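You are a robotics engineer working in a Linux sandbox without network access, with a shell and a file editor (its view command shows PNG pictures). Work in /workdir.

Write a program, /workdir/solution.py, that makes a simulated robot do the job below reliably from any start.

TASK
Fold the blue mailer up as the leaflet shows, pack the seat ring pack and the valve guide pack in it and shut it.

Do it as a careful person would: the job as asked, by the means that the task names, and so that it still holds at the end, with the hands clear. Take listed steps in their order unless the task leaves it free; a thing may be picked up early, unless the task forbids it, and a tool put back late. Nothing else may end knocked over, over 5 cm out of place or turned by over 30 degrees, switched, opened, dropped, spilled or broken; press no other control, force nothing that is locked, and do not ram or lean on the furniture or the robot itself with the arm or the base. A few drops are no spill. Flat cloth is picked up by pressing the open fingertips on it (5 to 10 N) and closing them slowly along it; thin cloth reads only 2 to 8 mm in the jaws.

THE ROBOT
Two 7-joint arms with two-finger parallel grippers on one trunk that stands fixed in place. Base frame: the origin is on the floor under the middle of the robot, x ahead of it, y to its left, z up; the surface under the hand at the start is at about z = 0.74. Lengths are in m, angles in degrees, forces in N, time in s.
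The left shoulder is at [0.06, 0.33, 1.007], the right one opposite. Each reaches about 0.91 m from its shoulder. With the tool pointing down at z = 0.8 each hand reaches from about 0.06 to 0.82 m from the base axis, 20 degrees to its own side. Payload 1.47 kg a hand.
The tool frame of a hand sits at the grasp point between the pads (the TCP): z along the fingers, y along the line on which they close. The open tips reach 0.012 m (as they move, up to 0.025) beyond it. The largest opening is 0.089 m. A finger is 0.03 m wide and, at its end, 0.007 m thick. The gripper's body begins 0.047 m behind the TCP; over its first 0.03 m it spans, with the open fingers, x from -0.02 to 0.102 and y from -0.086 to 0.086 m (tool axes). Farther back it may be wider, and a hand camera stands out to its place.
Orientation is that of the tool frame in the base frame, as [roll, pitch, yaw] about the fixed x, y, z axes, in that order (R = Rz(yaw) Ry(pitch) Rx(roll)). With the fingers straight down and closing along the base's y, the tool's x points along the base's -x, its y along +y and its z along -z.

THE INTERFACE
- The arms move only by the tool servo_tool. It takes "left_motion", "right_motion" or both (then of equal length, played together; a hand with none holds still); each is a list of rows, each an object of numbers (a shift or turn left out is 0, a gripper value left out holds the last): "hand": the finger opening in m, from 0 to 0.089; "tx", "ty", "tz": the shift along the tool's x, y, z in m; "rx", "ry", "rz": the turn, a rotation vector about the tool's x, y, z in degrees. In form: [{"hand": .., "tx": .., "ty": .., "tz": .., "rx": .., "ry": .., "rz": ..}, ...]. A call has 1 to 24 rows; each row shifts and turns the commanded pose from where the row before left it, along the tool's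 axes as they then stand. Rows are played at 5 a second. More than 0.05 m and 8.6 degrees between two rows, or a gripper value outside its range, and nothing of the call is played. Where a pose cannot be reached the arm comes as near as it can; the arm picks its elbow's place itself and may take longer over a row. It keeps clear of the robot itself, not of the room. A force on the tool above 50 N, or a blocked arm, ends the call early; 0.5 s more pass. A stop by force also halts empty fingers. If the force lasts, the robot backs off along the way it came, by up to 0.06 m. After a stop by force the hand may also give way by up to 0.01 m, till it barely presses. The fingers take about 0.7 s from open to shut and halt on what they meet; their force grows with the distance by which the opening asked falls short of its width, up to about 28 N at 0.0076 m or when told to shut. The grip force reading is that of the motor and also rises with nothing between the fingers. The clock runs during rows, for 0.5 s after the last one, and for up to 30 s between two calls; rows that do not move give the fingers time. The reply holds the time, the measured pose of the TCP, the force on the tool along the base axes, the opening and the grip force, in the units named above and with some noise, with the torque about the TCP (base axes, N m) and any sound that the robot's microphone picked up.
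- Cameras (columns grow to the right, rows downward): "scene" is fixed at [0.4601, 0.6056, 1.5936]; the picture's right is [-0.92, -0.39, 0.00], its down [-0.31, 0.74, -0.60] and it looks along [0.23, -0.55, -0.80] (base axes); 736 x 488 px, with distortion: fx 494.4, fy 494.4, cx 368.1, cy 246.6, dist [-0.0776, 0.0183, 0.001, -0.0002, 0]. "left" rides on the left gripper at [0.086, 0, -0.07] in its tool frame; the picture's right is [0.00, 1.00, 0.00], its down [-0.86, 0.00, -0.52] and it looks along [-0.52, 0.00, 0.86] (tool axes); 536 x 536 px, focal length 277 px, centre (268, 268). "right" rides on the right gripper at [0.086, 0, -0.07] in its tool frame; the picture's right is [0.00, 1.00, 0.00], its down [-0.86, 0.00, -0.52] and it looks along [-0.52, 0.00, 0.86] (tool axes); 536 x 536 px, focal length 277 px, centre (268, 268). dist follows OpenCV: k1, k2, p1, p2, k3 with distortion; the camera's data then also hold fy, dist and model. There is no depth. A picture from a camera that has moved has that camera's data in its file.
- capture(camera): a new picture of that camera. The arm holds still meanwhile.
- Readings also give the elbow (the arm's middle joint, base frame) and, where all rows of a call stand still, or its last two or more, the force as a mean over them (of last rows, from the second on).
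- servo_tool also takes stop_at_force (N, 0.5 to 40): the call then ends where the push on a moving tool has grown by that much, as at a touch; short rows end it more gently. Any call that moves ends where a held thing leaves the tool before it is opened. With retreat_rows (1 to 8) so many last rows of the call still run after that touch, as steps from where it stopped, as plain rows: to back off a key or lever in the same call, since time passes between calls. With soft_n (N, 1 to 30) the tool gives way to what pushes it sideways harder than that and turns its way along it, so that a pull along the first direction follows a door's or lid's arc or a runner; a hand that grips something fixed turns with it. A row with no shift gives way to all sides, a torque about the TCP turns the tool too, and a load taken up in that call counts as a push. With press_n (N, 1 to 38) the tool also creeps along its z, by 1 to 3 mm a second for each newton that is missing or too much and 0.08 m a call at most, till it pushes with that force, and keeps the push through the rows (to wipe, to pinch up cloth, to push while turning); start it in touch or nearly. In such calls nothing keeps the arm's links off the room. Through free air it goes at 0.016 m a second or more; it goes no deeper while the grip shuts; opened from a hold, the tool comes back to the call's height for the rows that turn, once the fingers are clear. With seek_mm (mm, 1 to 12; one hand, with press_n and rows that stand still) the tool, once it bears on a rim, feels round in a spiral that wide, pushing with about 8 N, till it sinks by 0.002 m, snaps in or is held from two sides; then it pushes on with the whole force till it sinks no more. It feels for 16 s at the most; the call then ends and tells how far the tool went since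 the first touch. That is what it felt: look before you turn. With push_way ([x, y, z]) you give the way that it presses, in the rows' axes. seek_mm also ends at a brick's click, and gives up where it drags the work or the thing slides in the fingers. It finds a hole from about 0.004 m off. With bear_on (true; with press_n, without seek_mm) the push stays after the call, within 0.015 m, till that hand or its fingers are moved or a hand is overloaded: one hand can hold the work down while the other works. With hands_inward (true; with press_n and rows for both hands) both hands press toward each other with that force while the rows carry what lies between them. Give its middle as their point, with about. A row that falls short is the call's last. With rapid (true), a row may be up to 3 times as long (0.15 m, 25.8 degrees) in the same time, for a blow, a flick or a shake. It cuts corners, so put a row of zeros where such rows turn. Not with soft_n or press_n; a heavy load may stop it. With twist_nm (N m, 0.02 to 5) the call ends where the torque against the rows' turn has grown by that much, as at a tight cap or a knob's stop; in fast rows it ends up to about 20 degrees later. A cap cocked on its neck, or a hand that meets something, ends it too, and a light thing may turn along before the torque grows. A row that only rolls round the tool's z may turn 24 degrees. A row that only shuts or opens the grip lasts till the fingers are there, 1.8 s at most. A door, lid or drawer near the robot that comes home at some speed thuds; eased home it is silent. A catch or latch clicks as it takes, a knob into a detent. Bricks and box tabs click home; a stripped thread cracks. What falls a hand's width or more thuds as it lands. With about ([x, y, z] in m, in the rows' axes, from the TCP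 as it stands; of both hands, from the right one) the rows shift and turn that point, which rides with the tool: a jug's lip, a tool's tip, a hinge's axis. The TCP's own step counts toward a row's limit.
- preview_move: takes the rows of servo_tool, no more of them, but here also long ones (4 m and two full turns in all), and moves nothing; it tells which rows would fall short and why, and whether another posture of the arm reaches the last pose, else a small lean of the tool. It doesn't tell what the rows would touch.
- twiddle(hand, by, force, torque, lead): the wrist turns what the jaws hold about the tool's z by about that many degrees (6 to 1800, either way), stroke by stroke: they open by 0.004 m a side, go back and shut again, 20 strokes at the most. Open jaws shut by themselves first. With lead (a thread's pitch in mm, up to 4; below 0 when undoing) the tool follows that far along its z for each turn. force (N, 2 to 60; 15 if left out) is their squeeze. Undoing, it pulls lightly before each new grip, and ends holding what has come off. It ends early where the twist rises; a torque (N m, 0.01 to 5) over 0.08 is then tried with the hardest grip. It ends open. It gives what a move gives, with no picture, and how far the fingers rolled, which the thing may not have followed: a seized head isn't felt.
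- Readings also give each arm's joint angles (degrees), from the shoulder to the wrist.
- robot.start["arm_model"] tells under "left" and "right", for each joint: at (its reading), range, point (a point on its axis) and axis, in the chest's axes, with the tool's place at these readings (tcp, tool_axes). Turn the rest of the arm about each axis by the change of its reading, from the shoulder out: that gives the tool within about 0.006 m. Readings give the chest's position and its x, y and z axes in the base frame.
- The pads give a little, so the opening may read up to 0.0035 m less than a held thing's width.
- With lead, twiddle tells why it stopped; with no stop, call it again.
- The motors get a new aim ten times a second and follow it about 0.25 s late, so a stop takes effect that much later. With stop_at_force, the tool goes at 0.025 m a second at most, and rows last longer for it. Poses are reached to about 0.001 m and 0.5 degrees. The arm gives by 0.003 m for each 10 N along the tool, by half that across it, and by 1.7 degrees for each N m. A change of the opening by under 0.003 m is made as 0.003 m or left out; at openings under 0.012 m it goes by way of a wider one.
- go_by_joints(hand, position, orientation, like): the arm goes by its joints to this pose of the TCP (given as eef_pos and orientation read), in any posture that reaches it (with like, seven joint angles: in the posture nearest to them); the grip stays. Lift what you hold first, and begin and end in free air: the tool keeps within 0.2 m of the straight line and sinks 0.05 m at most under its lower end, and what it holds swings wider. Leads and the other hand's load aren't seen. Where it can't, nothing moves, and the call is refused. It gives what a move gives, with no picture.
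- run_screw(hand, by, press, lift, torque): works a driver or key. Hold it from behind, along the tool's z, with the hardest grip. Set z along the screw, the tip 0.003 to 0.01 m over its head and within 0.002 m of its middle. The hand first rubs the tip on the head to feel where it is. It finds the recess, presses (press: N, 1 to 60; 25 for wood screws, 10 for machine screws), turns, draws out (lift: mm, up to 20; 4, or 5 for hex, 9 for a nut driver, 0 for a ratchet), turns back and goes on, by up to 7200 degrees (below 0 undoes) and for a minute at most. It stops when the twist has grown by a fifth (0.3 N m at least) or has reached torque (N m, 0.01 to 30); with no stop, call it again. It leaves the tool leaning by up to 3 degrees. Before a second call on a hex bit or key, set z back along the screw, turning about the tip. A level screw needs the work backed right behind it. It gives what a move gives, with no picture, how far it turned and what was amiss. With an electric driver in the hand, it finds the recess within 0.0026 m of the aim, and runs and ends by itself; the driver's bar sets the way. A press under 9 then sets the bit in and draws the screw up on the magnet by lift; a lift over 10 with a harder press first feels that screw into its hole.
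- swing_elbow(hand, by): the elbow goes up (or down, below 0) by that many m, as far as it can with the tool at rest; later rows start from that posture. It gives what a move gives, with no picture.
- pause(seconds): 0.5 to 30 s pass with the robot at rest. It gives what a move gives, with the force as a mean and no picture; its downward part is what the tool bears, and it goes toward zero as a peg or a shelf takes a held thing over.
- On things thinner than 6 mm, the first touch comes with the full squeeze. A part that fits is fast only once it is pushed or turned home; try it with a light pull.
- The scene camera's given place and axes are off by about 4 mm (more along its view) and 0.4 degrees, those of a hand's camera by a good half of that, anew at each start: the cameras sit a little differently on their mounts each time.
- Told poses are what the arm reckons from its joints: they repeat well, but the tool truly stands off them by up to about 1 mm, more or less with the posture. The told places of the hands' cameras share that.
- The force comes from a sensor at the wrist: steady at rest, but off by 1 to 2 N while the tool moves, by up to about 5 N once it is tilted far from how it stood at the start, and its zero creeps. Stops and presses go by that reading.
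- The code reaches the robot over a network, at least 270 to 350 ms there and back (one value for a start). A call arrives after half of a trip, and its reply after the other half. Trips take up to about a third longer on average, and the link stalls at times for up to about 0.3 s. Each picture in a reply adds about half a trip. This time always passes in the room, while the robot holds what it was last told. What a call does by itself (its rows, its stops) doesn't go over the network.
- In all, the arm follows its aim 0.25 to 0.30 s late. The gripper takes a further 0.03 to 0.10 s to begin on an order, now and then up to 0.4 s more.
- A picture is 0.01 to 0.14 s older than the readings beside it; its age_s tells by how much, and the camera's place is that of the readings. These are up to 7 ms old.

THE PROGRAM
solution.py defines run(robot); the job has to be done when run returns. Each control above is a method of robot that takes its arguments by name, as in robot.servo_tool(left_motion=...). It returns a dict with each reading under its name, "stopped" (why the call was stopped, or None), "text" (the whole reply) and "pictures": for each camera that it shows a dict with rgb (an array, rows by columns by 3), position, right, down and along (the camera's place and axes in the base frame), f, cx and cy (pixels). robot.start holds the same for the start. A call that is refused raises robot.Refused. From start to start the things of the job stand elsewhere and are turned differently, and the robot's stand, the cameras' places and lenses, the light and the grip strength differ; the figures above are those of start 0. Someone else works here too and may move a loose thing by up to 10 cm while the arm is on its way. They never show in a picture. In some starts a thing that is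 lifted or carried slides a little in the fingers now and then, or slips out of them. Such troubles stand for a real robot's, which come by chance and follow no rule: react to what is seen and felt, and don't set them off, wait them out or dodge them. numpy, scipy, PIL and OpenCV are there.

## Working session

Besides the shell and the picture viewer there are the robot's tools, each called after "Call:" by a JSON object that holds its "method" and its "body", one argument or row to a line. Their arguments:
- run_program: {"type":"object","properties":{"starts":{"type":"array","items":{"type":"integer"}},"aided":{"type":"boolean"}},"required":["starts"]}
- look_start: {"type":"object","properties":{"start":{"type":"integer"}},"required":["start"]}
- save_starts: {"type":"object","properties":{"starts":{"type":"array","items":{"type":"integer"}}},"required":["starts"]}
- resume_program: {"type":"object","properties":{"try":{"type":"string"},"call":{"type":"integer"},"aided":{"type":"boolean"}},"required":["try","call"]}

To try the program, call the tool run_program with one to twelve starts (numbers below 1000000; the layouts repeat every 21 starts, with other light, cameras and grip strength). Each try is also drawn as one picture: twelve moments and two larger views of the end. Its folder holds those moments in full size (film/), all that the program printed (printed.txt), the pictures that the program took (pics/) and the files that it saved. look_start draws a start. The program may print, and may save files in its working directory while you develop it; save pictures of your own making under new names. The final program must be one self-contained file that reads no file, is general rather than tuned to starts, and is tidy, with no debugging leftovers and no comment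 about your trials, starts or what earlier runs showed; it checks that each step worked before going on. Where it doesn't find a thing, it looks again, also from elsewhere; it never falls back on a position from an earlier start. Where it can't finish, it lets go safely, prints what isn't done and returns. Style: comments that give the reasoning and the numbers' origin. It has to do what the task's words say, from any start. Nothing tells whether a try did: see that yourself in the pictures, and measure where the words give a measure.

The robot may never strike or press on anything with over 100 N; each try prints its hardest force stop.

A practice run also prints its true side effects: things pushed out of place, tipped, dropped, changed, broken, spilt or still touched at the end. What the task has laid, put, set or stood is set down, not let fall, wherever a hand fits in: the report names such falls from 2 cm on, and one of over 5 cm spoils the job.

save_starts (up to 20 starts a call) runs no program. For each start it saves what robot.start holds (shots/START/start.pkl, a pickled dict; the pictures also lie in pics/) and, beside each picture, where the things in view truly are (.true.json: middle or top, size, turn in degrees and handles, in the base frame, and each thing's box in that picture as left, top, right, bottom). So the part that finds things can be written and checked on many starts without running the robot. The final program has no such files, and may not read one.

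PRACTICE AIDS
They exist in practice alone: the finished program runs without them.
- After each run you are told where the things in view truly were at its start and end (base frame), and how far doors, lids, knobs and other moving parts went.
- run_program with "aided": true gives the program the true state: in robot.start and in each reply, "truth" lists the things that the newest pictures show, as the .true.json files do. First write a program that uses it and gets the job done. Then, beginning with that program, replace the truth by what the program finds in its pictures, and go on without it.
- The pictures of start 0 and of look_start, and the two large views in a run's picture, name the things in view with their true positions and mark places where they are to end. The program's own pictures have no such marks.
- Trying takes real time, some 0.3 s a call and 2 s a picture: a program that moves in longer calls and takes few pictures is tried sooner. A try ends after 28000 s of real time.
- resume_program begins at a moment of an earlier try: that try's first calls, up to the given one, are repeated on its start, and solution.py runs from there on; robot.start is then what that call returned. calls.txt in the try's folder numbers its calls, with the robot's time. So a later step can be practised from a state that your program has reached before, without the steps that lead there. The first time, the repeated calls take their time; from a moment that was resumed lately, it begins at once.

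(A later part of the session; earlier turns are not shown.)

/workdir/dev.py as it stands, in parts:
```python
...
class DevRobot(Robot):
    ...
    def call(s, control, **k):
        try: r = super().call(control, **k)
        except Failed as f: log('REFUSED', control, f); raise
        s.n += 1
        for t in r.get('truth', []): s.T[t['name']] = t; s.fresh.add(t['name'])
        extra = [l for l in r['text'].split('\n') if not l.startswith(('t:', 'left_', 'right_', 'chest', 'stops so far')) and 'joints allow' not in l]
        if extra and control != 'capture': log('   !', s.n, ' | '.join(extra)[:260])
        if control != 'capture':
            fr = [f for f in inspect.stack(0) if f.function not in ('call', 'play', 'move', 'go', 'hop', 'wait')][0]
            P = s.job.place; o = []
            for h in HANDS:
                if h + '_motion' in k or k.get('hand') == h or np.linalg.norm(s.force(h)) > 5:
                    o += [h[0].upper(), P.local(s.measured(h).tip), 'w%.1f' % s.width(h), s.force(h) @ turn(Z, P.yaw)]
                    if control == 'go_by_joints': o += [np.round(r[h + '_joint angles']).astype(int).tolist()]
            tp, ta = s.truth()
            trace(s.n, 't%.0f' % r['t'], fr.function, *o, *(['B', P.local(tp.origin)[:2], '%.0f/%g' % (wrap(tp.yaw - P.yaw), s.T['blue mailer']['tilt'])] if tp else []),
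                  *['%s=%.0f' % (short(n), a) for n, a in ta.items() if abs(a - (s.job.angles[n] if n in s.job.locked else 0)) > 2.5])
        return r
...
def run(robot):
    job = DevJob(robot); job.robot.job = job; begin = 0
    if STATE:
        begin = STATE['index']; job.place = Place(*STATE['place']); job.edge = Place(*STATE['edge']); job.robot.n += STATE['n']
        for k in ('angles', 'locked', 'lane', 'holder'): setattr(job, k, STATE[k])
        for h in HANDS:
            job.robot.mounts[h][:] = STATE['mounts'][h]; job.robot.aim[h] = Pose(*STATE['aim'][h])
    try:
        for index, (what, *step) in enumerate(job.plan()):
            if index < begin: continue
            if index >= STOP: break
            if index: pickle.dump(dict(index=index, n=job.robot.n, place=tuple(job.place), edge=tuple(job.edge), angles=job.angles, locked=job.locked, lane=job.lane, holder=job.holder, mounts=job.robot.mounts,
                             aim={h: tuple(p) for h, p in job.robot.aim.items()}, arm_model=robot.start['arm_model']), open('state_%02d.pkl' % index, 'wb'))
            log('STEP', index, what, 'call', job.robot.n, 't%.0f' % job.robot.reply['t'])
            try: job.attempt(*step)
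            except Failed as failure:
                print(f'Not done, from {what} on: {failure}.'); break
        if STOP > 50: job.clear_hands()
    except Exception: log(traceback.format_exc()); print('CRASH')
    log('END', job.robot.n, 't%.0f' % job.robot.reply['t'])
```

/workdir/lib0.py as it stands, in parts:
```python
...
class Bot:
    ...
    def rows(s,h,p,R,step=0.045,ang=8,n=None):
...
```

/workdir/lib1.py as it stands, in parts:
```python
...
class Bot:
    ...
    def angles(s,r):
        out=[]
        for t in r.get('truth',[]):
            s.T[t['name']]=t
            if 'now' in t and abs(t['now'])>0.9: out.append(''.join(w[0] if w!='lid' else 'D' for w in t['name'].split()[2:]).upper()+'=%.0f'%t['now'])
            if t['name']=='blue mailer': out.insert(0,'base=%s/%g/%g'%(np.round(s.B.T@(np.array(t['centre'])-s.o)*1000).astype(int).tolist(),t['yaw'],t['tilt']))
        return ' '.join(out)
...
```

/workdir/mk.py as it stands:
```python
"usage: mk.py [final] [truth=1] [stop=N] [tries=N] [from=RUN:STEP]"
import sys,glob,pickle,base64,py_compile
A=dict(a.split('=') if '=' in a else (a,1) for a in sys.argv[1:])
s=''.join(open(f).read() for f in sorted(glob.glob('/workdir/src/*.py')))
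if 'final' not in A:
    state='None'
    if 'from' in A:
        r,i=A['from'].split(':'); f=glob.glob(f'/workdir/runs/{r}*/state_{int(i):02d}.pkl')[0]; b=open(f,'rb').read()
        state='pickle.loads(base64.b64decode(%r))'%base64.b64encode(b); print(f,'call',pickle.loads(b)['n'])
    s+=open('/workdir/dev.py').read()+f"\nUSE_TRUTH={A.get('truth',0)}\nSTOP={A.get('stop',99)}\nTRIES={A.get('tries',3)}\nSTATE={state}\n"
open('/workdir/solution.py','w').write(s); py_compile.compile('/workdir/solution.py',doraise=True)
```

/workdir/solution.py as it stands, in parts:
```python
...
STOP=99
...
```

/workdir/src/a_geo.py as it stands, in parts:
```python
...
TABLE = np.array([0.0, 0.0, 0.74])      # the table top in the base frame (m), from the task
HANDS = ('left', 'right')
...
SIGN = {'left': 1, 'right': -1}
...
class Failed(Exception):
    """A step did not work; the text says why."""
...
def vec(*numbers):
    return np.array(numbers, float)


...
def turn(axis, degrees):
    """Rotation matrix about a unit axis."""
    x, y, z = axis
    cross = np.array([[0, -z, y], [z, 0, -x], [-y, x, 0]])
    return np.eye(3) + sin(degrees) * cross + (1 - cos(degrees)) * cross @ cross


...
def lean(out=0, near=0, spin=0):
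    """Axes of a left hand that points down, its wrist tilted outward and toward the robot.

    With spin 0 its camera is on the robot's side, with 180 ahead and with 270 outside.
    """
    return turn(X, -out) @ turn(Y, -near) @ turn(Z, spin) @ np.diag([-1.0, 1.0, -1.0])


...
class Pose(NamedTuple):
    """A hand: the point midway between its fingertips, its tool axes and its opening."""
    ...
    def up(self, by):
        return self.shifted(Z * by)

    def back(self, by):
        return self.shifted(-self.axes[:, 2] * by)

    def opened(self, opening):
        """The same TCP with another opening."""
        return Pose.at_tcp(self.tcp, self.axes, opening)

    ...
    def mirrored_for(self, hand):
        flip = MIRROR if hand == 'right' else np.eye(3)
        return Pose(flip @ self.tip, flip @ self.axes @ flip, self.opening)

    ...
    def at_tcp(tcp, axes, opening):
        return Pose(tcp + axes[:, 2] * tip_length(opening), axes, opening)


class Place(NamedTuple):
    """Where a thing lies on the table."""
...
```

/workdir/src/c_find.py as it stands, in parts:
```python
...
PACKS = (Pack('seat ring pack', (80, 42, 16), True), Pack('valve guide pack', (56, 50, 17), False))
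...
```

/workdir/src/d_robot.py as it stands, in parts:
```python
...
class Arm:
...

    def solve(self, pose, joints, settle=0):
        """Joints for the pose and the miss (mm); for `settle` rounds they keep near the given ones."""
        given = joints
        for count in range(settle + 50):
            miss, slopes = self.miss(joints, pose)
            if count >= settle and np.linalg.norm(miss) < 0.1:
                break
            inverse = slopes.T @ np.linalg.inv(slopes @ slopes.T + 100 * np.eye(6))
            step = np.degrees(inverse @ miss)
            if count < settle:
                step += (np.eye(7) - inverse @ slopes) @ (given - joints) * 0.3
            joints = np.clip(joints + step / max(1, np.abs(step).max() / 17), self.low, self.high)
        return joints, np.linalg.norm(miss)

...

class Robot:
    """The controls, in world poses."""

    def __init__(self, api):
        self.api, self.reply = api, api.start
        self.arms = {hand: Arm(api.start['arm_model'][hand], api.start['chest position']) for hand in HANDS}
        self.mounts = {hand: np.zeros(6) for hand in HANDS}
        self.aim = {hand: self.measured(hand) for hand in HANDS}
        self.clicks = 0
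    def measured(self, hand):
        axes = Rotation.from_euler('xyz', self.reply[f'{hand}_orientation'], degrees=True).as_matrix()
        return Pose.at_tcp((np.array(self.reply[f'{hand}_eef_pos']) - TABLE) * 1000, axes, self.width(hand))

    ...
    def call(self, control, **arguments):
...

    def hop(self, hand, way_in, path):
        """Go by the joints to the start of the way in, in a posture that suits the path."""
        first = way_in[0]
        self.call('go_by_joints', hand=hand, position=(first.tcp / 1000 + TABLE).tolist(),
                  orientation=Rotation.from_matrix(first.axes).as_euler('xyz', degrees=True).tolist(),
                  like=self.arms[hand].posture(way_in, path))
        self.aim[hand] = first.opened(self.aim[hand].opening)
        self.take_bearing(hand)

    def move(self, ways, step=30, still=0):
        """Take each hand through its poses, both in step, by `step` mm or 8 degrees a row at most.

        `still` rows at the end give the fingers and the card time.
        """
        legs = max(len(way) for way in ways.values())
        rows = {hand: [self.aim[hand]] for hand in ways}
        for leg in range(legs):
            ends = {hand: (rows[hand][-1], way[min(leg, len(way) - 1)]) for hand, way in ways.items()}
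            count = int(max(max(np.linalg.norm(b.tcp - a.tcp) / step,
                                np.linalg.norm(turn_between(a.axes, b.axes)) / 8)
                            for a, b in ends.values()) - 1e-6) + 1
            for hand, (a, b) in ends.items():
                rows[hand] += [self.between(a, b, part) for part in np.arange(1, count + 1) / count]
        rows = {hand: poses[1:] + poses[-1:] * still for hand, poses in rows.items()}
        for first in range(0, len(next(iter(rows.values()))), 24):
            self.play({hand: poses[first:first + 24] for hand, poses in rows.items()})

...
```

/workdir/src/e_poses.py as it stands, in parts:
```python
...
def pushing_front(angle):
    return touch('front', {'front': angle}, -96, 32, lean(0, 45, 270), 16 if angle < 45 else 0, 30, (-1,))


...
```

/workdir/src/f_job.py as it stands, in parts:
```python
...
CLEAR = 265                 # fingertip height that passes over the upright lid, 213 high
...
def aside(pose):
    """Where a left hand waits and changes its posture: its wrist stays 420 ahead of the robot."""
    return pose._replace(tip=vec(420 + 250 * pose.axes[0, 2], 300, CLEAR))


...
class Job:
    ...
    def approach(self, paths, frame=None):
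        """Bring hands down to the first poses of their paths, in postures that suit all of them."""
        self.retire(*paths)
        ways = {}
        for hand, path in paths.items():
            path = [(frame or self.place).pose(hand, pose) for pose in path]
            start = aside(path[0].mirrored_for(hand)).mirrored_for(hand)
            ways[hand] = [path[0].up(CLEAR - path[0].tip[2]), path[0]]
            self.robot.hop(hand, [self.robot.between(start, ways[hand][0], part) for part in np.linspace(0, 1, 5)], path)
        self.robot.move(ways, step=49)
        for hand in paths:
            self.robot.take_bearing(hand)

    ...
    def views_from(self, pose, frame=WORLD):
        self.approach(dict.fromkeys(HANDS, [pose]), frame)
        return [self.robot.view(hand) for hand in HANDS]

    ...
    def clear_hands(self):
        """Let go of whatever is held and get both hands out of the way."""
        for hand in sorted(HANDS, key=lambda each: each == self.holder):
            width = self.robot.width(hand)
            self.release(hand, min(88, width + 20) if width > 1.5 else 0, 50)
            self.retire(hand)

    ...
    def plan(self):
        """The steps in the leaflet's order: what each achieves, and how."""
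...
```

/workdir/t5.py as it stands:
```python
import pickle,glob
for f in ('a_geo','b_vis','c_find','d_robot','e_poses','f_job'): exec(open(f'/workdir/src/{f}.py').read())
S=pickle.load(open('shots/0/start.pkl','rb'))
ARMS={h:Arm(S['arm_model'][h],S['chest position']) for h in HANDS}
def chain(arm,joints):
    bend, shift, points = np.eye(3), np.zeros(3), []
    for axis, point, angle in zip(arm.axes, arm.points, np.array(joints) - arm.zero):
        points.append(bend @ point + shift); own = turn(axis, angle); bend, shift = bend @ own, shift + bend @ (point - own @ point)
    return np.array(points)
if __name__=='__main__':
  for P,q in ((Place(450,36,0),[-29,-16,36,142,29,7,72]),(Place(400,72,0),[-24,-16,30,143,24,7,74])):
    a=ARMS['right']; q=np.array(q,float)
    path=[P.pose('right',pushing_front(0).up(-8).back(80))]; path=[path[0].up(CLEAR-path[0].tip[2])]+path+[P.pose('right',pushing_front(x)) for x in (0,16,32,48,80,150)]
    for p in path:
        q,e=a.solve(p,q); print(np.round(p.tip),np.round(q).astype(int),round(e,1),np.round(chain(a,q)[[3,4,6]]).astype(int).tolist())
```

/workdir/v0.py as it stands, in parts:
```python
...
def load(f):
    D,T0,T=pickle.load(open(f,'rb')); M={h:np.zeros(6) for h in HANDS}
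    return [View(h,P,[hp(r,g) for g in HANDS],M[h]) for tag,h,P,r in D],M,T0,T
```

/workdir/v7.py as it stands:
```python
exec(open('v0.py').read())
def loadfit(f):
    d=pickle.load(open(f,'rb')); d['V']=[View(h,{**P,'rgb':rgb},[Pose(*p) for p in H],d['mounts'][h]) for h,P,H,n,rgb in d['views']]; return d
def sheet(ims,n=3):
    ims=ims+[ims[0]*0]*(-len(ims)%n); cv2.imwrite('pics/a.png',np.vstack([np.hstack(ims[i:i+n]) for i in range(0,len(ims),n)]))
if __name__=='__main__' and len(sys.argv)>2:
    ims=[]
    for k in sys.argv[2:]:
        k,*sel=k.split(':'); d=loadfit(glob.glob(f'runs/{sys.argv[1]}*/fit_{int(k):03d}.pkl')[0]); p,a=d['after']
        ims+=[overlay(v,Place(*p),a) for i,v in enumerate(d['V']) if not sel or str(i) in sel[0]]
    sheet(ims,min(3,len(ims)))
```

```bash
cd /workdir; python3 - <<'E'
import re
p='src/d_robot.py'; s=open(p).read()
a=s.index('    def solve(self'); b=s.index('class Robot')
s=s[:a]+'''    def solve(self, pose, joints, upright=False):
        """Joints near the given ones for the pose, and the miss (mm).

        With `upright` the third joint stays as it is; at 0 it keeps the elbow on top.
        """
        for _ in range(60):
            miss, slopes = self.miss(joints, pose)
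            if np.linalg.norm(miss) < 0.1:
                break
            if upright:
                slopes[:, 2] = 0
            step = np.degrees(slopes.T @ np.linalg.solve(slopes @ slopes.T + 100 * np.eye(6), miss))
            joints = np.clip(joints + step / max(1, np.abs(step).max() / 17), self.low, self.high)
        return joints, np.linalg.norm(miss)

    def margin(self, joints, path):
        """How far (degrees) the joints stay from their limits on the path; less where it is missed."""
        margin = 25
        for pose in path:
            joints, miss = self.solve(pose, joints)
            margin = min(margin, np.minimum(joints - self.low, self.high - joints).min() - 10 * miss)
        return margin

    def posture(self, path, now):
        """Joints for the path's first pose that leave room on all of it, if possible near those of now."""
        choices = []
        for twist in (-70, 0, 70):
            for roll in (-135, -45, 45, 135):
                joints, miss = self.solve(path[0], vec(20, 20, 0, 90, twist, 70, roll), upright=True)
                if miss < 1:
                    choices.append((self.margin(joints, path) - 0.01 * np.abs(joints - now).max()
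                                    - 0.03 * abs(joints[4]), joints.tolist()))
        if not choices:
            raise Failed('the place is out of reach')
        return max(choices)[1]


'''+s[b:]
a=s.index('    def hop(self'); b=s.index('    def move(self')
s=s[:a]+'''    def joints(self, hand):
        return np.array(self.reply[f'{hand}_joint angles'])

    def hop(self, hand, pose, joints):
        """Go to the pose by the joints, in the posture nearest to the given ones."""
        self.call('go_by_joints', hand=hand, position=(pose.tcp / 1000 + TABLE).tolist(), like=joints,
                  orientation=Rotation.from_matrix(pose.axes).as_euler('xyz', degrees=True).tolist())
        self.aim[hand] = pose.opened(self.aim[hand].opening)
        self.take_bearing(hand)

'''+s[b:]
open(p,'w').write(s)
p='src/f_job.py'; s=open(p).read()
a=s.index('        ways = {}\n'); b=s.index('        for hand in paths:\n            self.robot.take_bearing')
s=s[:a]+'''        firsts = {}
        for hand, path in paths.items():
            path = [(frame or self.place).pose(hand, pose) for pose in path]
            firsts[hand] = [path[0]]
            above = path[0].up(CLEAR - path[0].tip[2])
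            joints = self.robot.arms[hand].posture([above, *path], self.robot.joints(hand))
            if np.abs(joints - self.robot.joints(hand))[4:6].max() > 45:    # the tool would swing wide
                self.robot.hop(hand, aside(above.mirrored_for(hand)).mirrored_for(hand), joints)
            self.robot.hop(hand, above, joints)
        self.robot.move(firsts, step=49)
'''+s[b:]
open(p,'w').write(s)
s=open('dev.py').read()
s=s.replace("""                    if control == 'go_by_joints': o += [np.round(r[h + '_joint angles']).astype(int).tolist()]
""","""                    if control == 'go_by_joints' or fr.function == 'approach' or extra: o += [str(np.round(r[h + '_joint angles']).astype(int).tolist()).replace(' ', '')]
""")
s=s.replace("        if STOP > 50: job.clear_hands()\n","        if STOP > 50:\n            try: job.clear_hands()\n            except Failed: pass\n")
open('dev.py','w').write(s)
E
cat > mock.py <<'E'
"offline dry run of the job's motions: postures, joint margins, hop swing"
import sys,inspect,time
exec(open('t5.py').read().split("if __name__")[0])
def fk(arm,q):
    bend, shift = np.eye(3), np.zeros(3)
    for axis, point, angle in zip(arm.axes, arm.points, np.array(q) - arm.zero):
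        own = turn(axis, angle); bend, shift = bend @ own, shift + bend @ (point - own @ point)
    return bend@arm.tcp+shift,bend@arm.tool
class Mock(Robot):
    def __init__(s,api):
        s.arms=ARMS; s.mounts={}; s.clicks=0; s.reply=dict(S)
        s.q={h:np.array(S[h+'_joint angles']) for h in HANDS}; s.aim={h:Robot.measured(s,h) if 0 else Pose.at_tcp(*fk(ARMS[h],s.q[h]),88) for h in HANDS}; s.R={h:[] for h in HANDS}; s.t=0
    def joints(s,h): return s.q[h]
    def width(s,h): return {36:42,44:50}.get(round(s.aim[h].opening),max(3,s.aim[h].opening))
    def take_bearing(s,h): pass
    def wait(s,t): s.t+=t
    def view(s,h): return None
    def flush(s,h):
        if s.R[h]:
            Q=np.array([r[0] for r in s.R[h]]); e=max(r[1] for r in s.R[h]); a=ARMS[h]; m=np.minimum(Q-a.low,a.high-Q).min(); j6=np.abs(Q[:,5]).min()
            C=np.array([chain(a,q) for q in Q]); ein=(C[:,3,1]*SIGN[h]).min()
            if VERB or m<15 or e>0.5 or j6<12 or ein<170 or Q[:,3].min()<25: print('  ',s.who[h],h,' '.join('%d..%d'%x for x in zip(Q.min(0),Q.max(0))),'miss %.0f margin %.0f elbow y %.0f'%(e,m,ein))
        s.R[h]=[]
    who={}
    def hop(s,h,pose,like):
        s.flush(h); s.who[h]=' '.join(f.function for f in inspect.stack(0)[2:4]); q,e=ARMS[h].solve(pose,np.array(like)); q0=s.q[h]
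        T=np.array([Pose.at_tcp(*fk(ARMS[h],q0+(q-q0)*f),0).tip for f in np.linspace(0,1,12)]); s.t+=2+np.abs(q-q0).max()/60
        if T[:,2].min()<225 or T[:,0].max()>720 or e>1: print('   hop',s.who[h],h,np.round(q0),np.round(q),'low %.0f far %.0f miss %.0f'%(T[:,2].min(),T[:,0].max(),e))
        s.q[h]=q; s.aim[h]=pose.opened(s.aim[h].opening)
    def play(s,rows):
        s.clicks+=1; s.t+=1+0.2*len(next(iter(rows.values())))
        for h,P in rows.items():
            for p in P: s.q[h],e=ARMS[h].solve(p,s.q[h]); s.R[h].append((s.q[h],e))
            s.aim[h]=P[-1]
class MJ(Job):
    def fit(s,views,scan=(),calibrate=False):
        for n in scan: s.angles[n]={'back':83 if 'front' in s.angles else 37,'front':80,'tuck':66,'lid':91}.get(n,90)
    def survey(s): s.views_from(Pose(vec(520, 170, 270), lean(0, 0, 180), 88))
Robot=Mock; VERB='v' in sys.argv
import json
def layout(k):
    T={t['name']:t for t in json.load(open(glob.glob(f'shots/{k}/pics/*scene*.true.json')[0]))} if 0 else None
    return LAY[k]
exec(open('laydata.py').read())
for k in [int(a) for a in sys.argv[1:] if a.isdigit()]:
    L=LAY[k]; j=MJ(None); j.place=Place(*L['mailer']); j.edge=Place(L['edge'],0,0); ys=sorted(p[1] for p in L['packs']); right,left=ys
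    j.lane=(left + right) / 2 if left - right < 580 else np.clip(0, right + 290, left - 290)
    find_pack=lambda v,p: Place(*L['packs'][PACKS.index(p)]); print('layout',k,L,round(j.lane))
    for what,*step in j.plan():
        try: step[0](*step[1:])
        except Failed as f: print('FAILED',what,f)
    for h in HANDS: j.robot.flush(h)
    print('  time',round(j.robot.t))
E
cat lay.py; ls shots/0 shots/0/pics; ls shots
```

```text
import json,glob,numpy as np
for s in range(20):
    T={}
    for f in glob.glob(f'shots/{s}/pics/*.true.json'):
        d=json.load(open(f)); 
        for t in (d if isinstance(d,list) else d.get('things',d.get('truth',[]))): T[t['name']]=t
    def g(n):
        t=T.get(n); 
        return '%6.3f %6.3f %5.0f'%(*t['centre'][:2],t['yaw']) if t else ' '*19
    oth=[n for n in T if 'mailer' not in n and 'pack' not in n]
    print(s,g('blue mailer'),'|',g('seat ring pack'),'|',g('valve guide pack'),'|',[(n,np.round(T[n].get('centre',T[n].get('top')),2).tolist(),T[n].get('yaw')) for n in oth])
shots/0:
pics
start.pkl

shots/0/pics:
000_left.json
000_left.png
000_left.true.json
000_right.json
000_right.png
000_right.true.json
000_scene.json
000_scene.png
000_scene.true.json
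0
1
10
11
12
13
14
15
16
17
18
19
2
3
4
5
6
7
8
9
```

```bash
cd /workdir; python3 lay.py | cut -c1-75; cat v8.py | head -30; cat v10.py | head -20
```

```text
0  0.588  0.089   -86 |  0.588  0.367    -5 |  0.574 -0.251  -126 | []
1  0.628  0.103   175 |  0.598  0.402   154 |  0.610 -0.218   135 | []
2  0.537 -0.014  -121 |  0.609  0.274   -83 |  0.591 -0.291  -166 | []
3  0.578  0.183  -120 |  0.569  0.422  -152 |  0.559 -0.172   140 | []
4  0.573  0.007   -64 |  0.566  0.300   155 |  0.576 -0.297  -145 | []
5  0.487  0.059   -76 |  0.549  0.328   125 |  0.566 -0.239  -136 | []
6  0.598  0.060  -145 |  0.590  0.333    32 |  0.596 -0.251    13 | []
7  0.541  0.053   -70 |  0.558  0.325   -87 |  0.490 -0.277    11 | []
8  0.534 -0.029    19 |  0.522  0.375   -79 |  0.515 -0.260   -85 | []
9  0.552  0.039   -71 |  0.670  0.307   -76 |  0.594 -0.258    38 | []
10  0.536 -0.079   -83 |  0.518  0.280  -133 |  0.516 -0.324  -141 | []
11  0.557 -0.120   -60 |  0.600  0.276   117 |  0.608 -0.404    81 | []
12  0.498 -0.029   -70 |  0.545  0.272    92 |  0.592 -0.339   136 | []
13  0.453 -0.072  -106 |  0.542  0.298    38 |  0.516 -0.335   -24 | []
14  0.440  0.065   -59 |  0.495  0.361    54 |  0.526 -0.215     1 | []
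15  0.524  0.014   -80 |  0.603  0.374   -40 |  0.610 -0.277  -108 | []
16  0.577 -0.025  -123 |  0.616  0.241   -98 |  0.640 -0.357  -151 | []
17  0.521 -0.019   -41 |  0.599  0.285  -161 |  0.567 -0.284   137 | []
18  0.493 -0.064   -67 |  0.542  0.222  -178 |  0.546 -0.328  -164 | []
19  0.619  0.129   -72 |  0.660  0.369    36 |  0.629 -0.207   132 | []
exec(open('v7.py').read().split("if __name__")[0])
np.set_printoptions(suppress=True,precision=2,linewidth=200)
from scipy.optimize import least_squares
def implied(v,tp,ang={}):
    v.mount=np.zeros(6); p,_=refine([v],tp,ang); p,_=refine([v],p,ang,calibrate=True);p,_=refine([v],p,ang,calibrate=True)
    w,px,n=Shape(p,ang).contour(v); o=edge_offsets(v,px,n,3); k=np.isfinite(o); w,e,n=w[k],(px+n*o[:,None])[k],n[k]
    P=Shape(tp,ang).rim(w)
    r=least_squares(lambda m:np.r_[((v.project(P,m)-e)*n).sum(1),m[3:]/1.0],v.mount,loss='soft_l1',f_scale=.7)
    return r.x,len(w),np.median(np.abs(r.fun))
for f in (10,34,49):
    d=loadfit(f'runs/034_start0/fit_{f:03d}.pkl'); tp=Place(*d['truth'][0])
    for v,raw in zip(d['V'],d['views']):
        m,n,s=implied(v,tp); H=Pose(*raw[2][HANDS.index(v.hand)])
        print(f,v.hand[0],m,n,'%.2f'%s,'world',m[:3]@v.axes,'told in tool',(v.told-H.tcp)@H.axes,raw[1]['age_s'])
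exec(open('v7.py').read().split("if __name__")[0])
np.set_printoptions(suppress=True,precision=2,linewidth=200)
from scipy.optimize import least_squares
sets,obs,keys,V0=pickle.load(open('ba.pkl','rb')); nV=V0.size; nS=len(sets)
def run(ex_sig,view_sig=0):
    def un(x): return V0+x[:nV].reshape(-1,2),x[nV:nV+60].reshape(5,2,6),x[nV+60:nV+60+3*nS].reshape(-1,3),x[-4:]
    def res(x,split=False):
        W,M,P,ex=un(x); out=[]
        for si,k,v,e,A,B,S in obs:
            v.mount=M[k,HANDS.index(v.hand)]; c,ax=v.camera(); fl=(e-v.centre-[0,ex[3]])/(v.focal*(1+ex[0]/100)); fl=fl*(1+ex[2]/100*(fl**2).sum(1))[:,None]
            r=np.c_[fl,np.ones(len(fl))]@ax; t=(3+ex[1]-c[2])/r[:,2]; q=Place(*(np.array(sets[si][2])+P[si])).local(c+r*t[:,None])[:,:2]
            a=W[A]*np.c_[np.ones(len(A)),S[:,0]]; b=W[B]*np.c_[np.ones(len(A)),S[:,1]]; d=b-a
            out.append(((q-a)[:,0]*d[:,1]-(q-a)[:,1]*d[:,0])/np.linalg.norm(d,axis=1)*v.focal/t)
        if split: return out
        return np.r_[np.concatenate(out)*.5,x[:nV]/2,(M/[2.5,2.5,3.5,.25,.25,.25]).ravel(),P.ravel()/.4,ex/ex_sig]
    r=least_squares(res,np.zeros(nV+60+3*nS+4),loss='soft_l1',f_scale=.5,max_nfev=15); W,M,P,ex=un(r.x)
    print('cost %.0f'%r.cost,'ex',ex,'\n rms',np.array([np.sqrt(np.mean(o**2)) for o in res(r.x,True)])[:14],'\n P',P.ravel(),'\n M',M.reshape(-1,6)); return W
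W=run(np.array([1e-3]*4))
for k,w in zip(keys,W): print(k[0],k[1],k[2],w.round(1),end='; ')
print(); W=run(np.array([3,3,5,3.]))
```

```bash
cd /workdir; python3 lay.py | python3 -c "
import sys,re
L={}
for l in sys.stdin:
    n=[float(x) for x in re.findall(r'-?\d+\.?\d*',l)][:10]; k=int(n[0])
    e={0:380,8:330,19:430,1:430}.get(k,330 if n[1]<0.5 else 380)
    L[k]=dict(mailer=(n[1]*1000,n[2]*1000,n[3]+90),edge=e,packs=[(n[4]*1000,n[5]*1000,n[6]),(n[7]*1000,n[8]*1000,n[9])])
print('LAY =',L)" > laydata.py; time python3 mock.py 14 v
```

```text
layout 14 {'mailer': (440.0, 65.0, 31.0), 'edge': 330, 'packs': [(495.0, 361.0, 54.0), (526.0, -215.0, 1.0)]} 73Traceback (most recent call last):
  File "/workdir/mock.py", line 50, in <module>
    try: step[0](*step[1:])
         ~~~~~~~^^^^^^^^^^^
  File "/workdir/mock.py", line 38, in survey
    def survey(s): s.views_from(Pose(vec(520, 170, 270), lean(0, 0, 180), 88))
                   ~~~~~~~~~~~~^^^^^^^^^^^^^^^^^^^^^^^^^^^^^^^^^^^^^^^^^^^^^^^
  File "<string>", line 91, in views_from
  File "<string>", line 58, in approach
  File "/workdir/mock.py", line 26, in hop
    s.flush(h); s.who[h]=' '.join(f.function for f in inspect.stack(0)[2:4]); q,e=ARMS[h].solve(pose,np.array(like)); q0=s.q[h]
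    ~~~~~~~^^^
  File "/workdir/mock.py", line 22, in flush
    if VERB or m<15 or e>0.5 or j6<12 or ein<170 or Q[:,3].min()<25: print('  ',s.who[h],h,' '.join('%d..%d'%x for x in zip(Q.min(0),Q.max(0))),'miss %.0f margin %.0f elbow y %.0f'%(e,m,ein))
                                                                                ~~~~~^^^
KeyError: 'left'

real	0m0.814s
user	0m0.720s
sys	0m0.154s
```

```bash
cd /workdir; sed -i "s/    who={}/    who={'left':'','right':''}/" mock.py; time python3 mock.py 14 v
```

```text
layout 14 {'mailer': (440.0, 65.0, 31.0), 'edge': 330, 'packs': [(495.0, 361.0, 54.0), (526.0, -215.0, 1.0)]} 73
    left 78..83 -47..-41 -53..-46 120..128 -36..-28 85..90 -141..-135 miss 0 margin 34 elbow y 500
    right 13..23 -22..1 -7..4 103..130 -3..0 71..75 -172..-152 miss 0 margin 3 elbow y 303
   views_from survey left 13..19 -22..1 -7..0 105..130 -2..0 71..72 7..19 miss 0 margin 50 elbow y 310
   views_from survey right 13..19 -22..1 -7..0 105..130 -2..0 71..72 7..19 miss 0 margin 50 elbow y 310
   line_up calibrate left 9..20 -22..14 -4..5 121..144 -2..1 25..73 2..36 miss 0 margin 37 elbow y 292
   line_up calibrate right 32..46 -25..28 -23..0 100..133 -9..3 29..74 17..55 miss 0 margin 48 elbow y 223
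   calibrate <module> left -2..10 -24..-5 0..16 126..152 0..5 38..73 -74..101 miss 0 margin 28 elbow y 315
   calibrate <module> right 29..41 -24..6 -20..1 113..141 -8..0 39..74 -53..121 miss 0 margin 39 elbow y 277
   lift_back <module> left -1..10 -18..27 -12..3 112..132 21..43 46..90 -24..-4 miss 0 margin 49 elbow y 294
   lift_back <module> right 63..83 -42..17 -63..3 131..153 -85..-48 26..67 -32..59 miss 0 margin 27 elbow y 198
   fold_front <module> left 2..16 -22..13 -17..1 130..147 28..74 34..78 -49..-8 miss 0 margin 33 elbow y 295
   fold_front <module> right 67..97 -12..43 -78..0 109..131 105..166 -66..-24 -72..68 miss 0 margin 8 elbow y 92
   fold_back <module> right -5..20 -15..39 -14..10 92..131 28..63 42..94 -28..-8 miss 0 margin 49 elbow y 274
   fold_back <module> left -12..-3 -22..13 -9..2 129..149 38..70 47..85 -63..-26 miss 0 margin 31 elbow y 323
   fold_ear <module> left -15..0 -14..37 -4..10 105..138 49..87 37..78 -67..-28 miss 0 margin 42 elbow y 323
   fold_ear <module> left 2..22 -41..23 -25..0 131..165 40..107 26..71 -82..-19 miss 0 margin 16 elbow y 298
   hold_front fold_ear right 36..61 -28..19 -42..0 128..152 12..102 9..67 43..109 miss 0 margin 29 elbow y 218
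   fold_ear <module> right -5..17 -16..38 -13..12 106..136 47..103 26..68 -65..-16 miss 0 margin 45 elbow y 263
   fold_ear <module> right 37..76 -30..31 -54..-2 125..158 23..129 3..61 -76..7 miss 0 margin 22 elbow y 191
   straighten_back fold_side right -8..11 -13..38 -13..4 88..128 35..56 54..90 -31..-10 miss 0 margin 53 elbow y 285
   fold_side <module> right -71..60 -1..40 -13..79 85..140 51..175 -56..66 -170..-26 miss 9 margin 0 elbow y 136
   hold_front fold_ear left 3..19 -21..10 -16..4 130..147 24..89 27..75 25..85 miss 0 margin 34 elbow y 294
   fold_side <module> left -71..58 0..32 -16..80 96..145 47..175 -54..74 -170..-31 miss 12 margin 0 elbow y 168
   hold_front fold_side right 12..35 -22..20 -24..3 127..140 22..74 23..73 51..98 miss 0 margin 41 elbow y 239
   views_from seek left 5..5 -22..5 0..0 102..130 0..0 69..72 4..5 miss 0 margin 50 elbow y 322
   put_in <module> left -1..26 -22..29 -2..22 110..148 -29..-1 19..61 -173..-103 miss 0 margin 1 elbow y 234
   views_from seek right 5..5 -22..5 0..0 102..130 0..0 69..72 4..5 miss 0 margin 50 elbow y 322
   views_from seek right 5..5 -22..5 0..0 102..130 0..0 69..72 4..5 miss 0 margin 50 elbow y 322
   views_from seek left 5..5 -22..5 0..0 102..130 0..0 69..72 4..5 miss 0 margin 50 elbow y 322
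   put_in <module> right 10..26 -22..28 -5..18 98..148 -26..3 26..81 -172..10 miss 0 margin 2 elbow y 245
   hop hold_tuck bend_tuck right [  11.  -23.   -5.  133.   -4.   58. -173.] [-17.  -3. -15. 128.  50.  99.  46.] low 214 far 472 miss 0
   pin bend_tuck left -6..9 -15..19 -14..5 120..129 35..65 43..83 -39..-15 miss 0 margin 52 elbow y 302
   hold_tuck bend_tuck right -16..5 -10..29 -15..7 115..148 69..121 56..90 -98..53 miss 0 margin 33 elbow y 315
   hold_tuck fold_wing right -14..6 -10..10 -17..4 133..148 77..115 63..89 -39..-23 miss 0 margin 33 elbow y 313
   fold_wing <module> left -15..4 -8..29 -12..8 107..132 52..82 52..85 -52..-32 miss 0 margin 49 elbow y 313
   fold_wing <module> right -15..4 -8..29 -12..8 107..132 52..82 52..85 -52..-32 miss 0 margin 49 elbow y 313
   hold_tuck fold_wing left -14..6 -10..10 -17..4 133..148 77..115 63..89 -39..-23 miss 0 margin 33 elbow y 314
   hop close_lid <module> left [-14.   2. -17. 133.  77.  89. -23.] [ 21. -23. -14. 131.  -6.  70. 100.] low 214 far 515 miss 0
   close_lid <module> left 33..61 7..22 -20..2 93..133 -49..5 19..69 122..175 miss 3 margin 0 elbow y 237
   pin close_lid right 5..9 -1..19 0..5 123..129 48..65 43..62 -39..-19 miss 0 margin 52 elbow y 302
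  time 757
real	0m5.576s
user	0m5.636s
sys	0m0.043s
```

```bash
cd /workdir; grep -h "hop\|J\b" runs/02[3-8]_start0/log.txt runs/03[01]_start0/log.txt | sort | uniq | cut -c1-120 | head -40; grep -n "def hop" -A14 lib2.py; grep -n "def best\|def ik" -A16 lib1.py | head -60
```

```text
hop left [-0.0, 9.0, -2.0, 115.0, 47.0, 67.0, -25.0] margin 62 dq 4 3.4s
hop left [-14.0, 32.0, 1.0, 92.0, 62.0, 85.0, -36.0] margin 61 dq 2 2.3s
hop left [-14.0, 32.0, 1.0, 93.0, 62.0, 86.0, -37.0] margin 61 dq 1 1.5s
hop left [1.0, 22.0, -5.0, 77.0, 0.0, 92.0, -9.0] margin 32 dq 1 2.8s
hop left [12.0, -5.0, -13.0, 133.0, 57.0, 55.0, -32.0] margin 46 dq 1 1.6s
hop left [15.0, -14.0, -0.0, 129.0, 34.0, 54.0, 84.0] margin 41 dq 3 5.8s
hop left [15.0, -14.0, -1.0, 129.0, 34.0, 54.0, 84.0] margin 42 dq 2 5.7s
hop left [24.0, 20.0, 3.0, 83.0, -1.0, 77.0, 117.0] margin 33 dq 1 3.8s
hop left [6.0, -0.0, -14.0, 136.0, 93.0, 73.0, -22.0] margin 44 dq 15 1.7s
hop left [7.0, -10.0, -5.0, 117.0, -1.0, 73.0, 2.0] margin 64 dq 3 2.8s
hop left [7.0, -10.0, -5.0, 117.0, -1.0, 73.0, 92.0] margin 64 dq 2 5.6s
hop left [7.0, 15.0, 2.0, 89.0, 32.0, 74.0, 91.0] margin 7 dq 1 2.7s
hop right [-0.0, 29.0, -1.0, 98.0, 69.0, 76.0, -34.0] margin 64 dq 1 2.0s
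hop right [-0.0, 29.0, -1.0, 98.0, 69.0, 76.0, -35.0] margin 64 dq 1 2.5s
hop right [15.0, 11.0, -2.0, 114.0, 51.0, 57.0, -17.0] margin 64 dq 1 1.5s
hop right [18.0, 17.0, -7.0, 86.0, -6.0, 86.0, -42.0] margin 46 dq 4 6.1s
hop right [19.0, -6.0, -2.0, 114.0, -0.0, 72.0, 17.0] margin 67 dq 6 3.9s
hop right [19.0, -6.0, -2.0, 114.0, -0.0, 72.0, 17.0] margin 67 dq 6 4.0s
hop right [21.0, 22.0, -0.0, 81.0, 33.0, 70.0, 101.0] margin 5 dq 1 3.6s
hop right [33.0, 34.0, 4.0, 61.0, -2.0, 85.0, 127.0] margin 26 dq 0 3.8s
hop right [4.0, 22.0, 0.0, 93.0, 57.0, 73.0, -18.0] margin 47 dq 1 3.3s
hop right [4.0, 22.0, 0.0, 93.0, 57.0, 73.0, -18.0] margin 47 dq 1 3.4s
hop right [7.0, 20.0, -1.0, 102.0, 71.0, 73.0, 64.0] margin 47 dq 2 2.6s
21:def hop(b,h,path):
22-    "go by joints to the first pose of the path, in a posture that suits the whole path"
23-    sc,q,worst=posture(h,path); p=path[0]
24-    if abs(p[2]-b.w[h])>1e-4: b.go(**{h:(*b.cmd[h],p[2])})
25-    t0=b.last['t']
26-    b.last=b.r.go_by_joints(hand=h,position=[float(x) for x in p[0]],orientation=rpy(p[1]),like=[float(x) for x in q])
27-    b.cmd[h]=b.meas(h); log('hop',h,q.round(),'margin %.0f'%worst,'dq %.0f'%np.abs(q-b.last[h+'_joint angles']).max(),'%.1fs'%(b.last['t']-t0))
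28-def up(p,dz): return (p[0]+[0,0,dz/1000],p[1],p[2])
29-def back(p,d): return (p[0]-p[1][:,2]*d/1000,p[1],p[2])
30-def cur(b,h,w=None): return (*b.cmd[h],b.w[h] if w is None else w)
31-def truth(b):
32-    T={t['name']:t for t in b.r.capture(camera='scene')['truth']}
33-    if 'blue mailer' not in T:
34-        for c in HANDS: T.update({t['name']:t for t in b.r.capture(camera=c)['truth']})
35-    return T
109:    def ik(s,p,R,q,like=None,it=60):
110-        q=np.radians(np.array(q,float))
111-        for k in range(it):
112-            pc,Rc,J,_=s.fk(q); e=np.r_[p-pc,0.3*Rot.from_matrix(R@Rc.T).as_rotvec()]
113-            if np.linalg.norm(e)<1e-4 and (like is None or k>25): break
114-            Ji=J.T@np.linalg.inv(J@J.T+1e-4*np.eye(6)); dq=Ji@e
115-            if like is not None and k<25: dq+=(np.eye(7)-Ji@J)@(np.radians(like)-q)*0.3
116-            q=np.clip(q+dq/max(1,np.abs(dq).max()/0.3),s.lim[:,0],s.lim[:,1])
117-        return np.degrees(q),np.linalg.norm(e)
118-def jump(b,h,pose,like):
119-    a=Arm(ARM[h]); q,e=a.ik(pose[0],pose[1],like,like)
120-    b.last=b.r.go_by_joints(hand=h,position=[float(x) for x in pose[0]],orientation=rpy(pose[1]),like=[float(x) for x in q])
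121-    b.cmd[h]=b.meas(h); log('jump',h,q.round(),round(e,4),b.last[h+'_joint angles'],(b.cmd[h][0]-pose[0])*1000)
122-ARM={'left': {'at': [83.27, -41.42, -46.23, 120.48, -28.66, 90.73, -135.13], 'range': [[-175.0, 175.0], [-116.0, 118.0], [-175.0, 175.0], [-3.0, 181.0], [-175.0, 175.0], [-95.0, 178.0], [-175.0, 175.0]], 'point': [[0.06, 0.33, 0.0], [0.06, 0.33, 0.0], [0.0373, 0.5225, 0.2197], [0.0781, 0.4999, 0.2437], [0.3466, 0.2856, 0.3166], [0.3466, 0.2856, 0.3166], [0.4008, 0.2321, 0.2197]], 'axis': [[0.0, 0.0, -1.0], [0.9931, 0.1172, 0.0], [0.0775, -0.657, -0.7499], [0.6236, 0.6188, -0.4777], [-0.7097, 0.7044, -0.0141], [0.7044, 0.7098, 0.002], [-0.0024, -0.0005, 1.0]], 'slides': [False, False, False, False, False, False, False], 'tcp': [0.4011, 0.2322, 0.0699], 'tool_axes': [[-1.0, -0.0016, -0.0024], [-0.0016, 1.0, 0.0005], [0.0024, 0.0005, -1.0]]}, 'right': {'at': [23.19, 1.3, 4.53, 103.41, -0.1, 75.3, -152.18], 'range': [[-175.0, 175.0], [-116.0, 118.0], [-175.0, 175.0], [-3.0, 181.0], [-175.0, 175.0], [-95.0, 178.0], [-175.0, 175.0]], 'point': [[0.06, -0.33, 0.0], [0.06, -0.33, 0.0], [0.0661, -0.3274, 0.2929], [0.1126, -0.303, 0.2917], [0.4233, -0.1397, 0.2797], [0.4233, -0.1397, 0.2797], [0.4905, -0.1044, 0.1827]], 'axis': [[0.0, 0.0, 1.0], [-0.3937, 0.9192, 0.0], [0.0209, 0.0089, 0.9997], [-0.4651, 0.8853, 0.0018], [0.856, 0.4502, -0.2539], [-0.4655, 0.8851, 0.0], [-0.0002, -0.0001, -1.0]], 'slides': [False, False, False, False, False, False, False], 'tcp': [0.4905, -0.1044, 0.0329], 'tool_axes': [[-1.0, 0.0014, 0.0002], [0.0014, 1.0, -0.0001], [-0.0002, -0.0001, -1.0]]}}
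```

```bash
cd /workdir; python3 - <<'E'
exec(open('t5.py').read().split("if __name__")[0])
a=ARMS['right']
for P in (Place(400,72,0),Place(450,36,0)):
  under = pushing_front(0).up(-8)
  path=[P.pose('right',p) for p in [under.back(80), *map(pushing_front, (0, 60, 150))]]; path=[path[0].up(CLEAR-path[0].tip[2])]+path
  for twist in (-70,0,70):
    for roll in (-135,-45,45,135):
        q,e=a.solve(path[0],vec(20,20,0,90,twist,70,roll),True); print(twist,roll,np.round(q),round(e),round(a.margin(q,path)))
E
```

```text
-70 -135 [  85.  -18.    0.  136.  -50.   68. -163.] 0 12
-70 -45 [  85.  -18.    0.  136.  -50.   68. -163.] 0 12
-70 45 [ 85. -18.   0. 136. -50.  68. 175.] 116 -1
-70 135 [ 85. -18.   0. 136. -50.  68. 175.] 116 -1
0 -135 [  85.  -18.    0.  136.  -50.   68. -163.] 0 12
0 -45 [ 85. -18.   0. 136. -50.  68. 175.] 116 -1
0 45 [ 85. -18.   0. 136. -50.  68. 175.] 116 -1
0 135 [ 85. -18.   0. 136. -50.  68. 175.] 116 -1
70 -135 [  85.  -18.    0.  136.  -50.   68. -163.] 0 12
70 -45 [ 92.  11.   0. 110. 131. -70.  24.] 0 25
70 45 [ 85. -18.   0. 136. -50.  68. 175.] 116 -1
70 135 [ 85. -18.   0. 136. -50.  68. 175.] 116 -1
-70 -135 [  75.  -24.    0.  141.  -51.   61. -169.] 0 6
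-70 -45 [  75.  -24.    0.  141.  -51.   61. -169.] 0 6
-70 45 [ 75. -24.   0. 141. -51.  61. 175.] 83 -3
-70 135 [ 75. -24.   0. 141. -51.  61. 175.] 83 -3
0 -135 [  75.  -24.    0.  141.  -51.   61. -169.] 0 6
0 -45 [ 75. -24.   0. 141. -51.  61. 175.] 83 -3
0 45 [ 75. -24.   0. 141. -51.  61. 175.] 83 -3
0 135 [ 75. -24.   0. 141. -51.  61. 175.] 83 -3
70 -135 [  75.  -24.    0.  141.  -51.   61. -169.] 0 6
70 -45 [ 84.   5.   0. 118. 129. -64.  21.] 0 25
70 45 [ 75. -24.   0. 141. -51.  61. 175.] 83 -3
70 135 [ 75. -24.   0. 141. -51.  61. 175.] 83 -3
```

```bash
cd /workdir; python3 - <<'E'
p='src/d_robot.py'; s=open(p).read()
a=s.index('        choices = []'); b=s.index("        if not choices")
s=s[:a]+'''        choices = []
        for swing in (0, -20, 20):
            for roll in (-135, -45, 45, 135):
                joints, miss = self.solve(path[0], vec(20, 20, swing, 90, 0, 70, roll), upright=True)
                if miss < 1 and joints[5] > 0:      # a wrist bent backward has little room
                    cost = 0.3 * abs(swing) + 0.01 * np.abs(joints - now).max()
                    choices.append((self.margin(joints, path) - cost, joints.tolist()))
'''+s[b:]
open(p,'w').write(s)
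s=open('dev.py').read()
s=s.replace("if control == 'go_by_joints' or fr.function == 'approach' or extra: o +=","o +=")
open('dev.py','w').write(s)
E
python3 mock.py 14 0 11; python3 mk.py truth=1 tries=1
```

```text
layout 14 {'mailer': (440.0, 65.0, 31.0), 'edge': 330, 'packs': [(495.0, 361.0, 54.0), (526.0, -215.0, 1.0)]} 73
    right 13..23 -22..1 -7..4 103..130 -3..0 71..75 -172..-152 miss 0 margin 3 elbow y 303
   fold_front <module> right 70..103 -63..21 -68..0 134..148 -90..-51 34..77 -175..-120 miss 175 margin 0 elbow y 180
   hold_front fold_ear right 36..61 -28..19 -42..0 128..152 12..102 9..67 43..109 miss 0 margin 29 elbow y 218
   fold_ear <module> right 37..76 -30..31 -54..-2 125..158 23..129 3..61 -76..7 miss 0 margin 22 elbow y 191
   fold_side <module> right -71..51 -1..39 -20..79 85..140 51..175 -56..66 -170..-26 miss 8 margin 0 elbow y 151
   fold_side <module> left -71..58 0..32 -16..80 96..145 47..175 -54..74 -170..-31 miss 12 margin 0 elbow y 168
   put_in <module> left -1..26 -22..29 -2..22 110..148 -29..-1 19..61 -173..-103 miss 0 margin 1 elbow y 234
   put_in <module> right 10..26 -22..28 -5..18 98..148 -26..3 26..81 -172..10 miss 0 margin 2 elbow y 245
   hop hold_tuck bend_tuck right [  11.  -23.   -5.  133.   -4.   58. -173.] [-17.  -3. -15. 128.  50.  99.  46.] low 214 far 472 miss 0
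   hop close_lid <module> left [-14.   2. -17. 133.  77.  89. -23.] [ 42. -27. -31. 131. -15.  72. 108.] low 218 far 515 miss 0
   close_lid <module> left 49..74 8..23 -34..-15 93..134 -42..13 17..69 116..171 miss 0 margin 4 elbow y 217
  time 753
layout 0 {'mailer': (588.0, 89.0, 4.0), 'edge': 380, 'packs': [(588.0, 367.0, -5.0), (574.0, -251.0, -126.0)]} 39
   pin close_lid right 13..23 -22..1 -7..4 103..130 -3..0 71..75 -172..-152 miss 0 margin 3 elbow y 303
   fold_front <module> right 59..103 -61..20 -68..0 133..148 -96..-53 30..74 -175..-119 miss 173 margin 0 elbow y 194
   fold_side <module> right -71..33 8..42 0..78 79..133 49..175 -59..71 -171..-27 miss 0 margin 0 elbow y 188
   fold_side <module> left -71..28 9..37 0..78 85..136 47..175 -58..74 -171..-29 miss 0 margin 0 elbow y 212
   put_in <module> left -3..18 -22..36 0..32 83..139 -34..3 31..86 -175..-7 miss 0 margin 0 elbow y 244
   put_in <module> right 4..21 -22..32 0..21 92..139 -27..0 30..80 -174..-35 miss 0 margin 0 elbow y 246
   hop hold_tuck bend_tuck right [   4.  -23.    0.  133.   -1.   58. -175.] [-18.  -3. -14. 128.  50.  99.  46.] low 215 far 472 miss 0
   hop close_lid <module> left [-15.   2. -16. 133.  77.  89. -23.] [ 40. -27. -30. 131. -14.  72. 107.] low 218 far 515 miss 0
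  time 756
layout 11 {'mailer': (557.0, -120.0, 30.0), 'edge': 380, 'packs': [(600.0, 276.0, 117.0), (608.0, -404.0, 81.0)]} -14
   pin close_lid right 13..23 -22..1 -7..4 103..130 -3..0 71..75 -172..-152 miss 0 margin 3 elbow y 303
   fold_front <module> left 57..102 -63..17 -68..0 135..153 -99..-53 30..78 -175..-116 miss 172 margin 0 elbow y 207
   fold_side <module> left -71..30 8..39 0..78 83..135 47..175 -58..73 -171..-29 miss 0 margin 0 elbow y 203
   fold_side <module> right -71..28 9..37 0..78 85..136 47..175 -58..74 -171..-29 miss 0 margin 0 elbow y 212
   put_in <module> left 4..24 -22..35 0..23 87..139 -28..0 30..79 -175..-45 miss 0 margin 0 elbow y 232
   put_in <module> right -2..18 -22..33 -1..26 94..139 -30..1 30..71 -175..-72 miss 0 margin 0 elbow y 253
   hop hold_tuck bend_tuck right [   4.  -23.    0.  133.   -1.   58. -175.] [-18.  -3. -14. 128.  50.  99.  46.] low 215 far 472 miss 0
   hop close_lid <module> left [-15.   2. -16. 133.  77.  89. -23.] [ 40. -27. -30. 131. -14.  72. 107.] low 218 far 515 miss 0
  time 759
```

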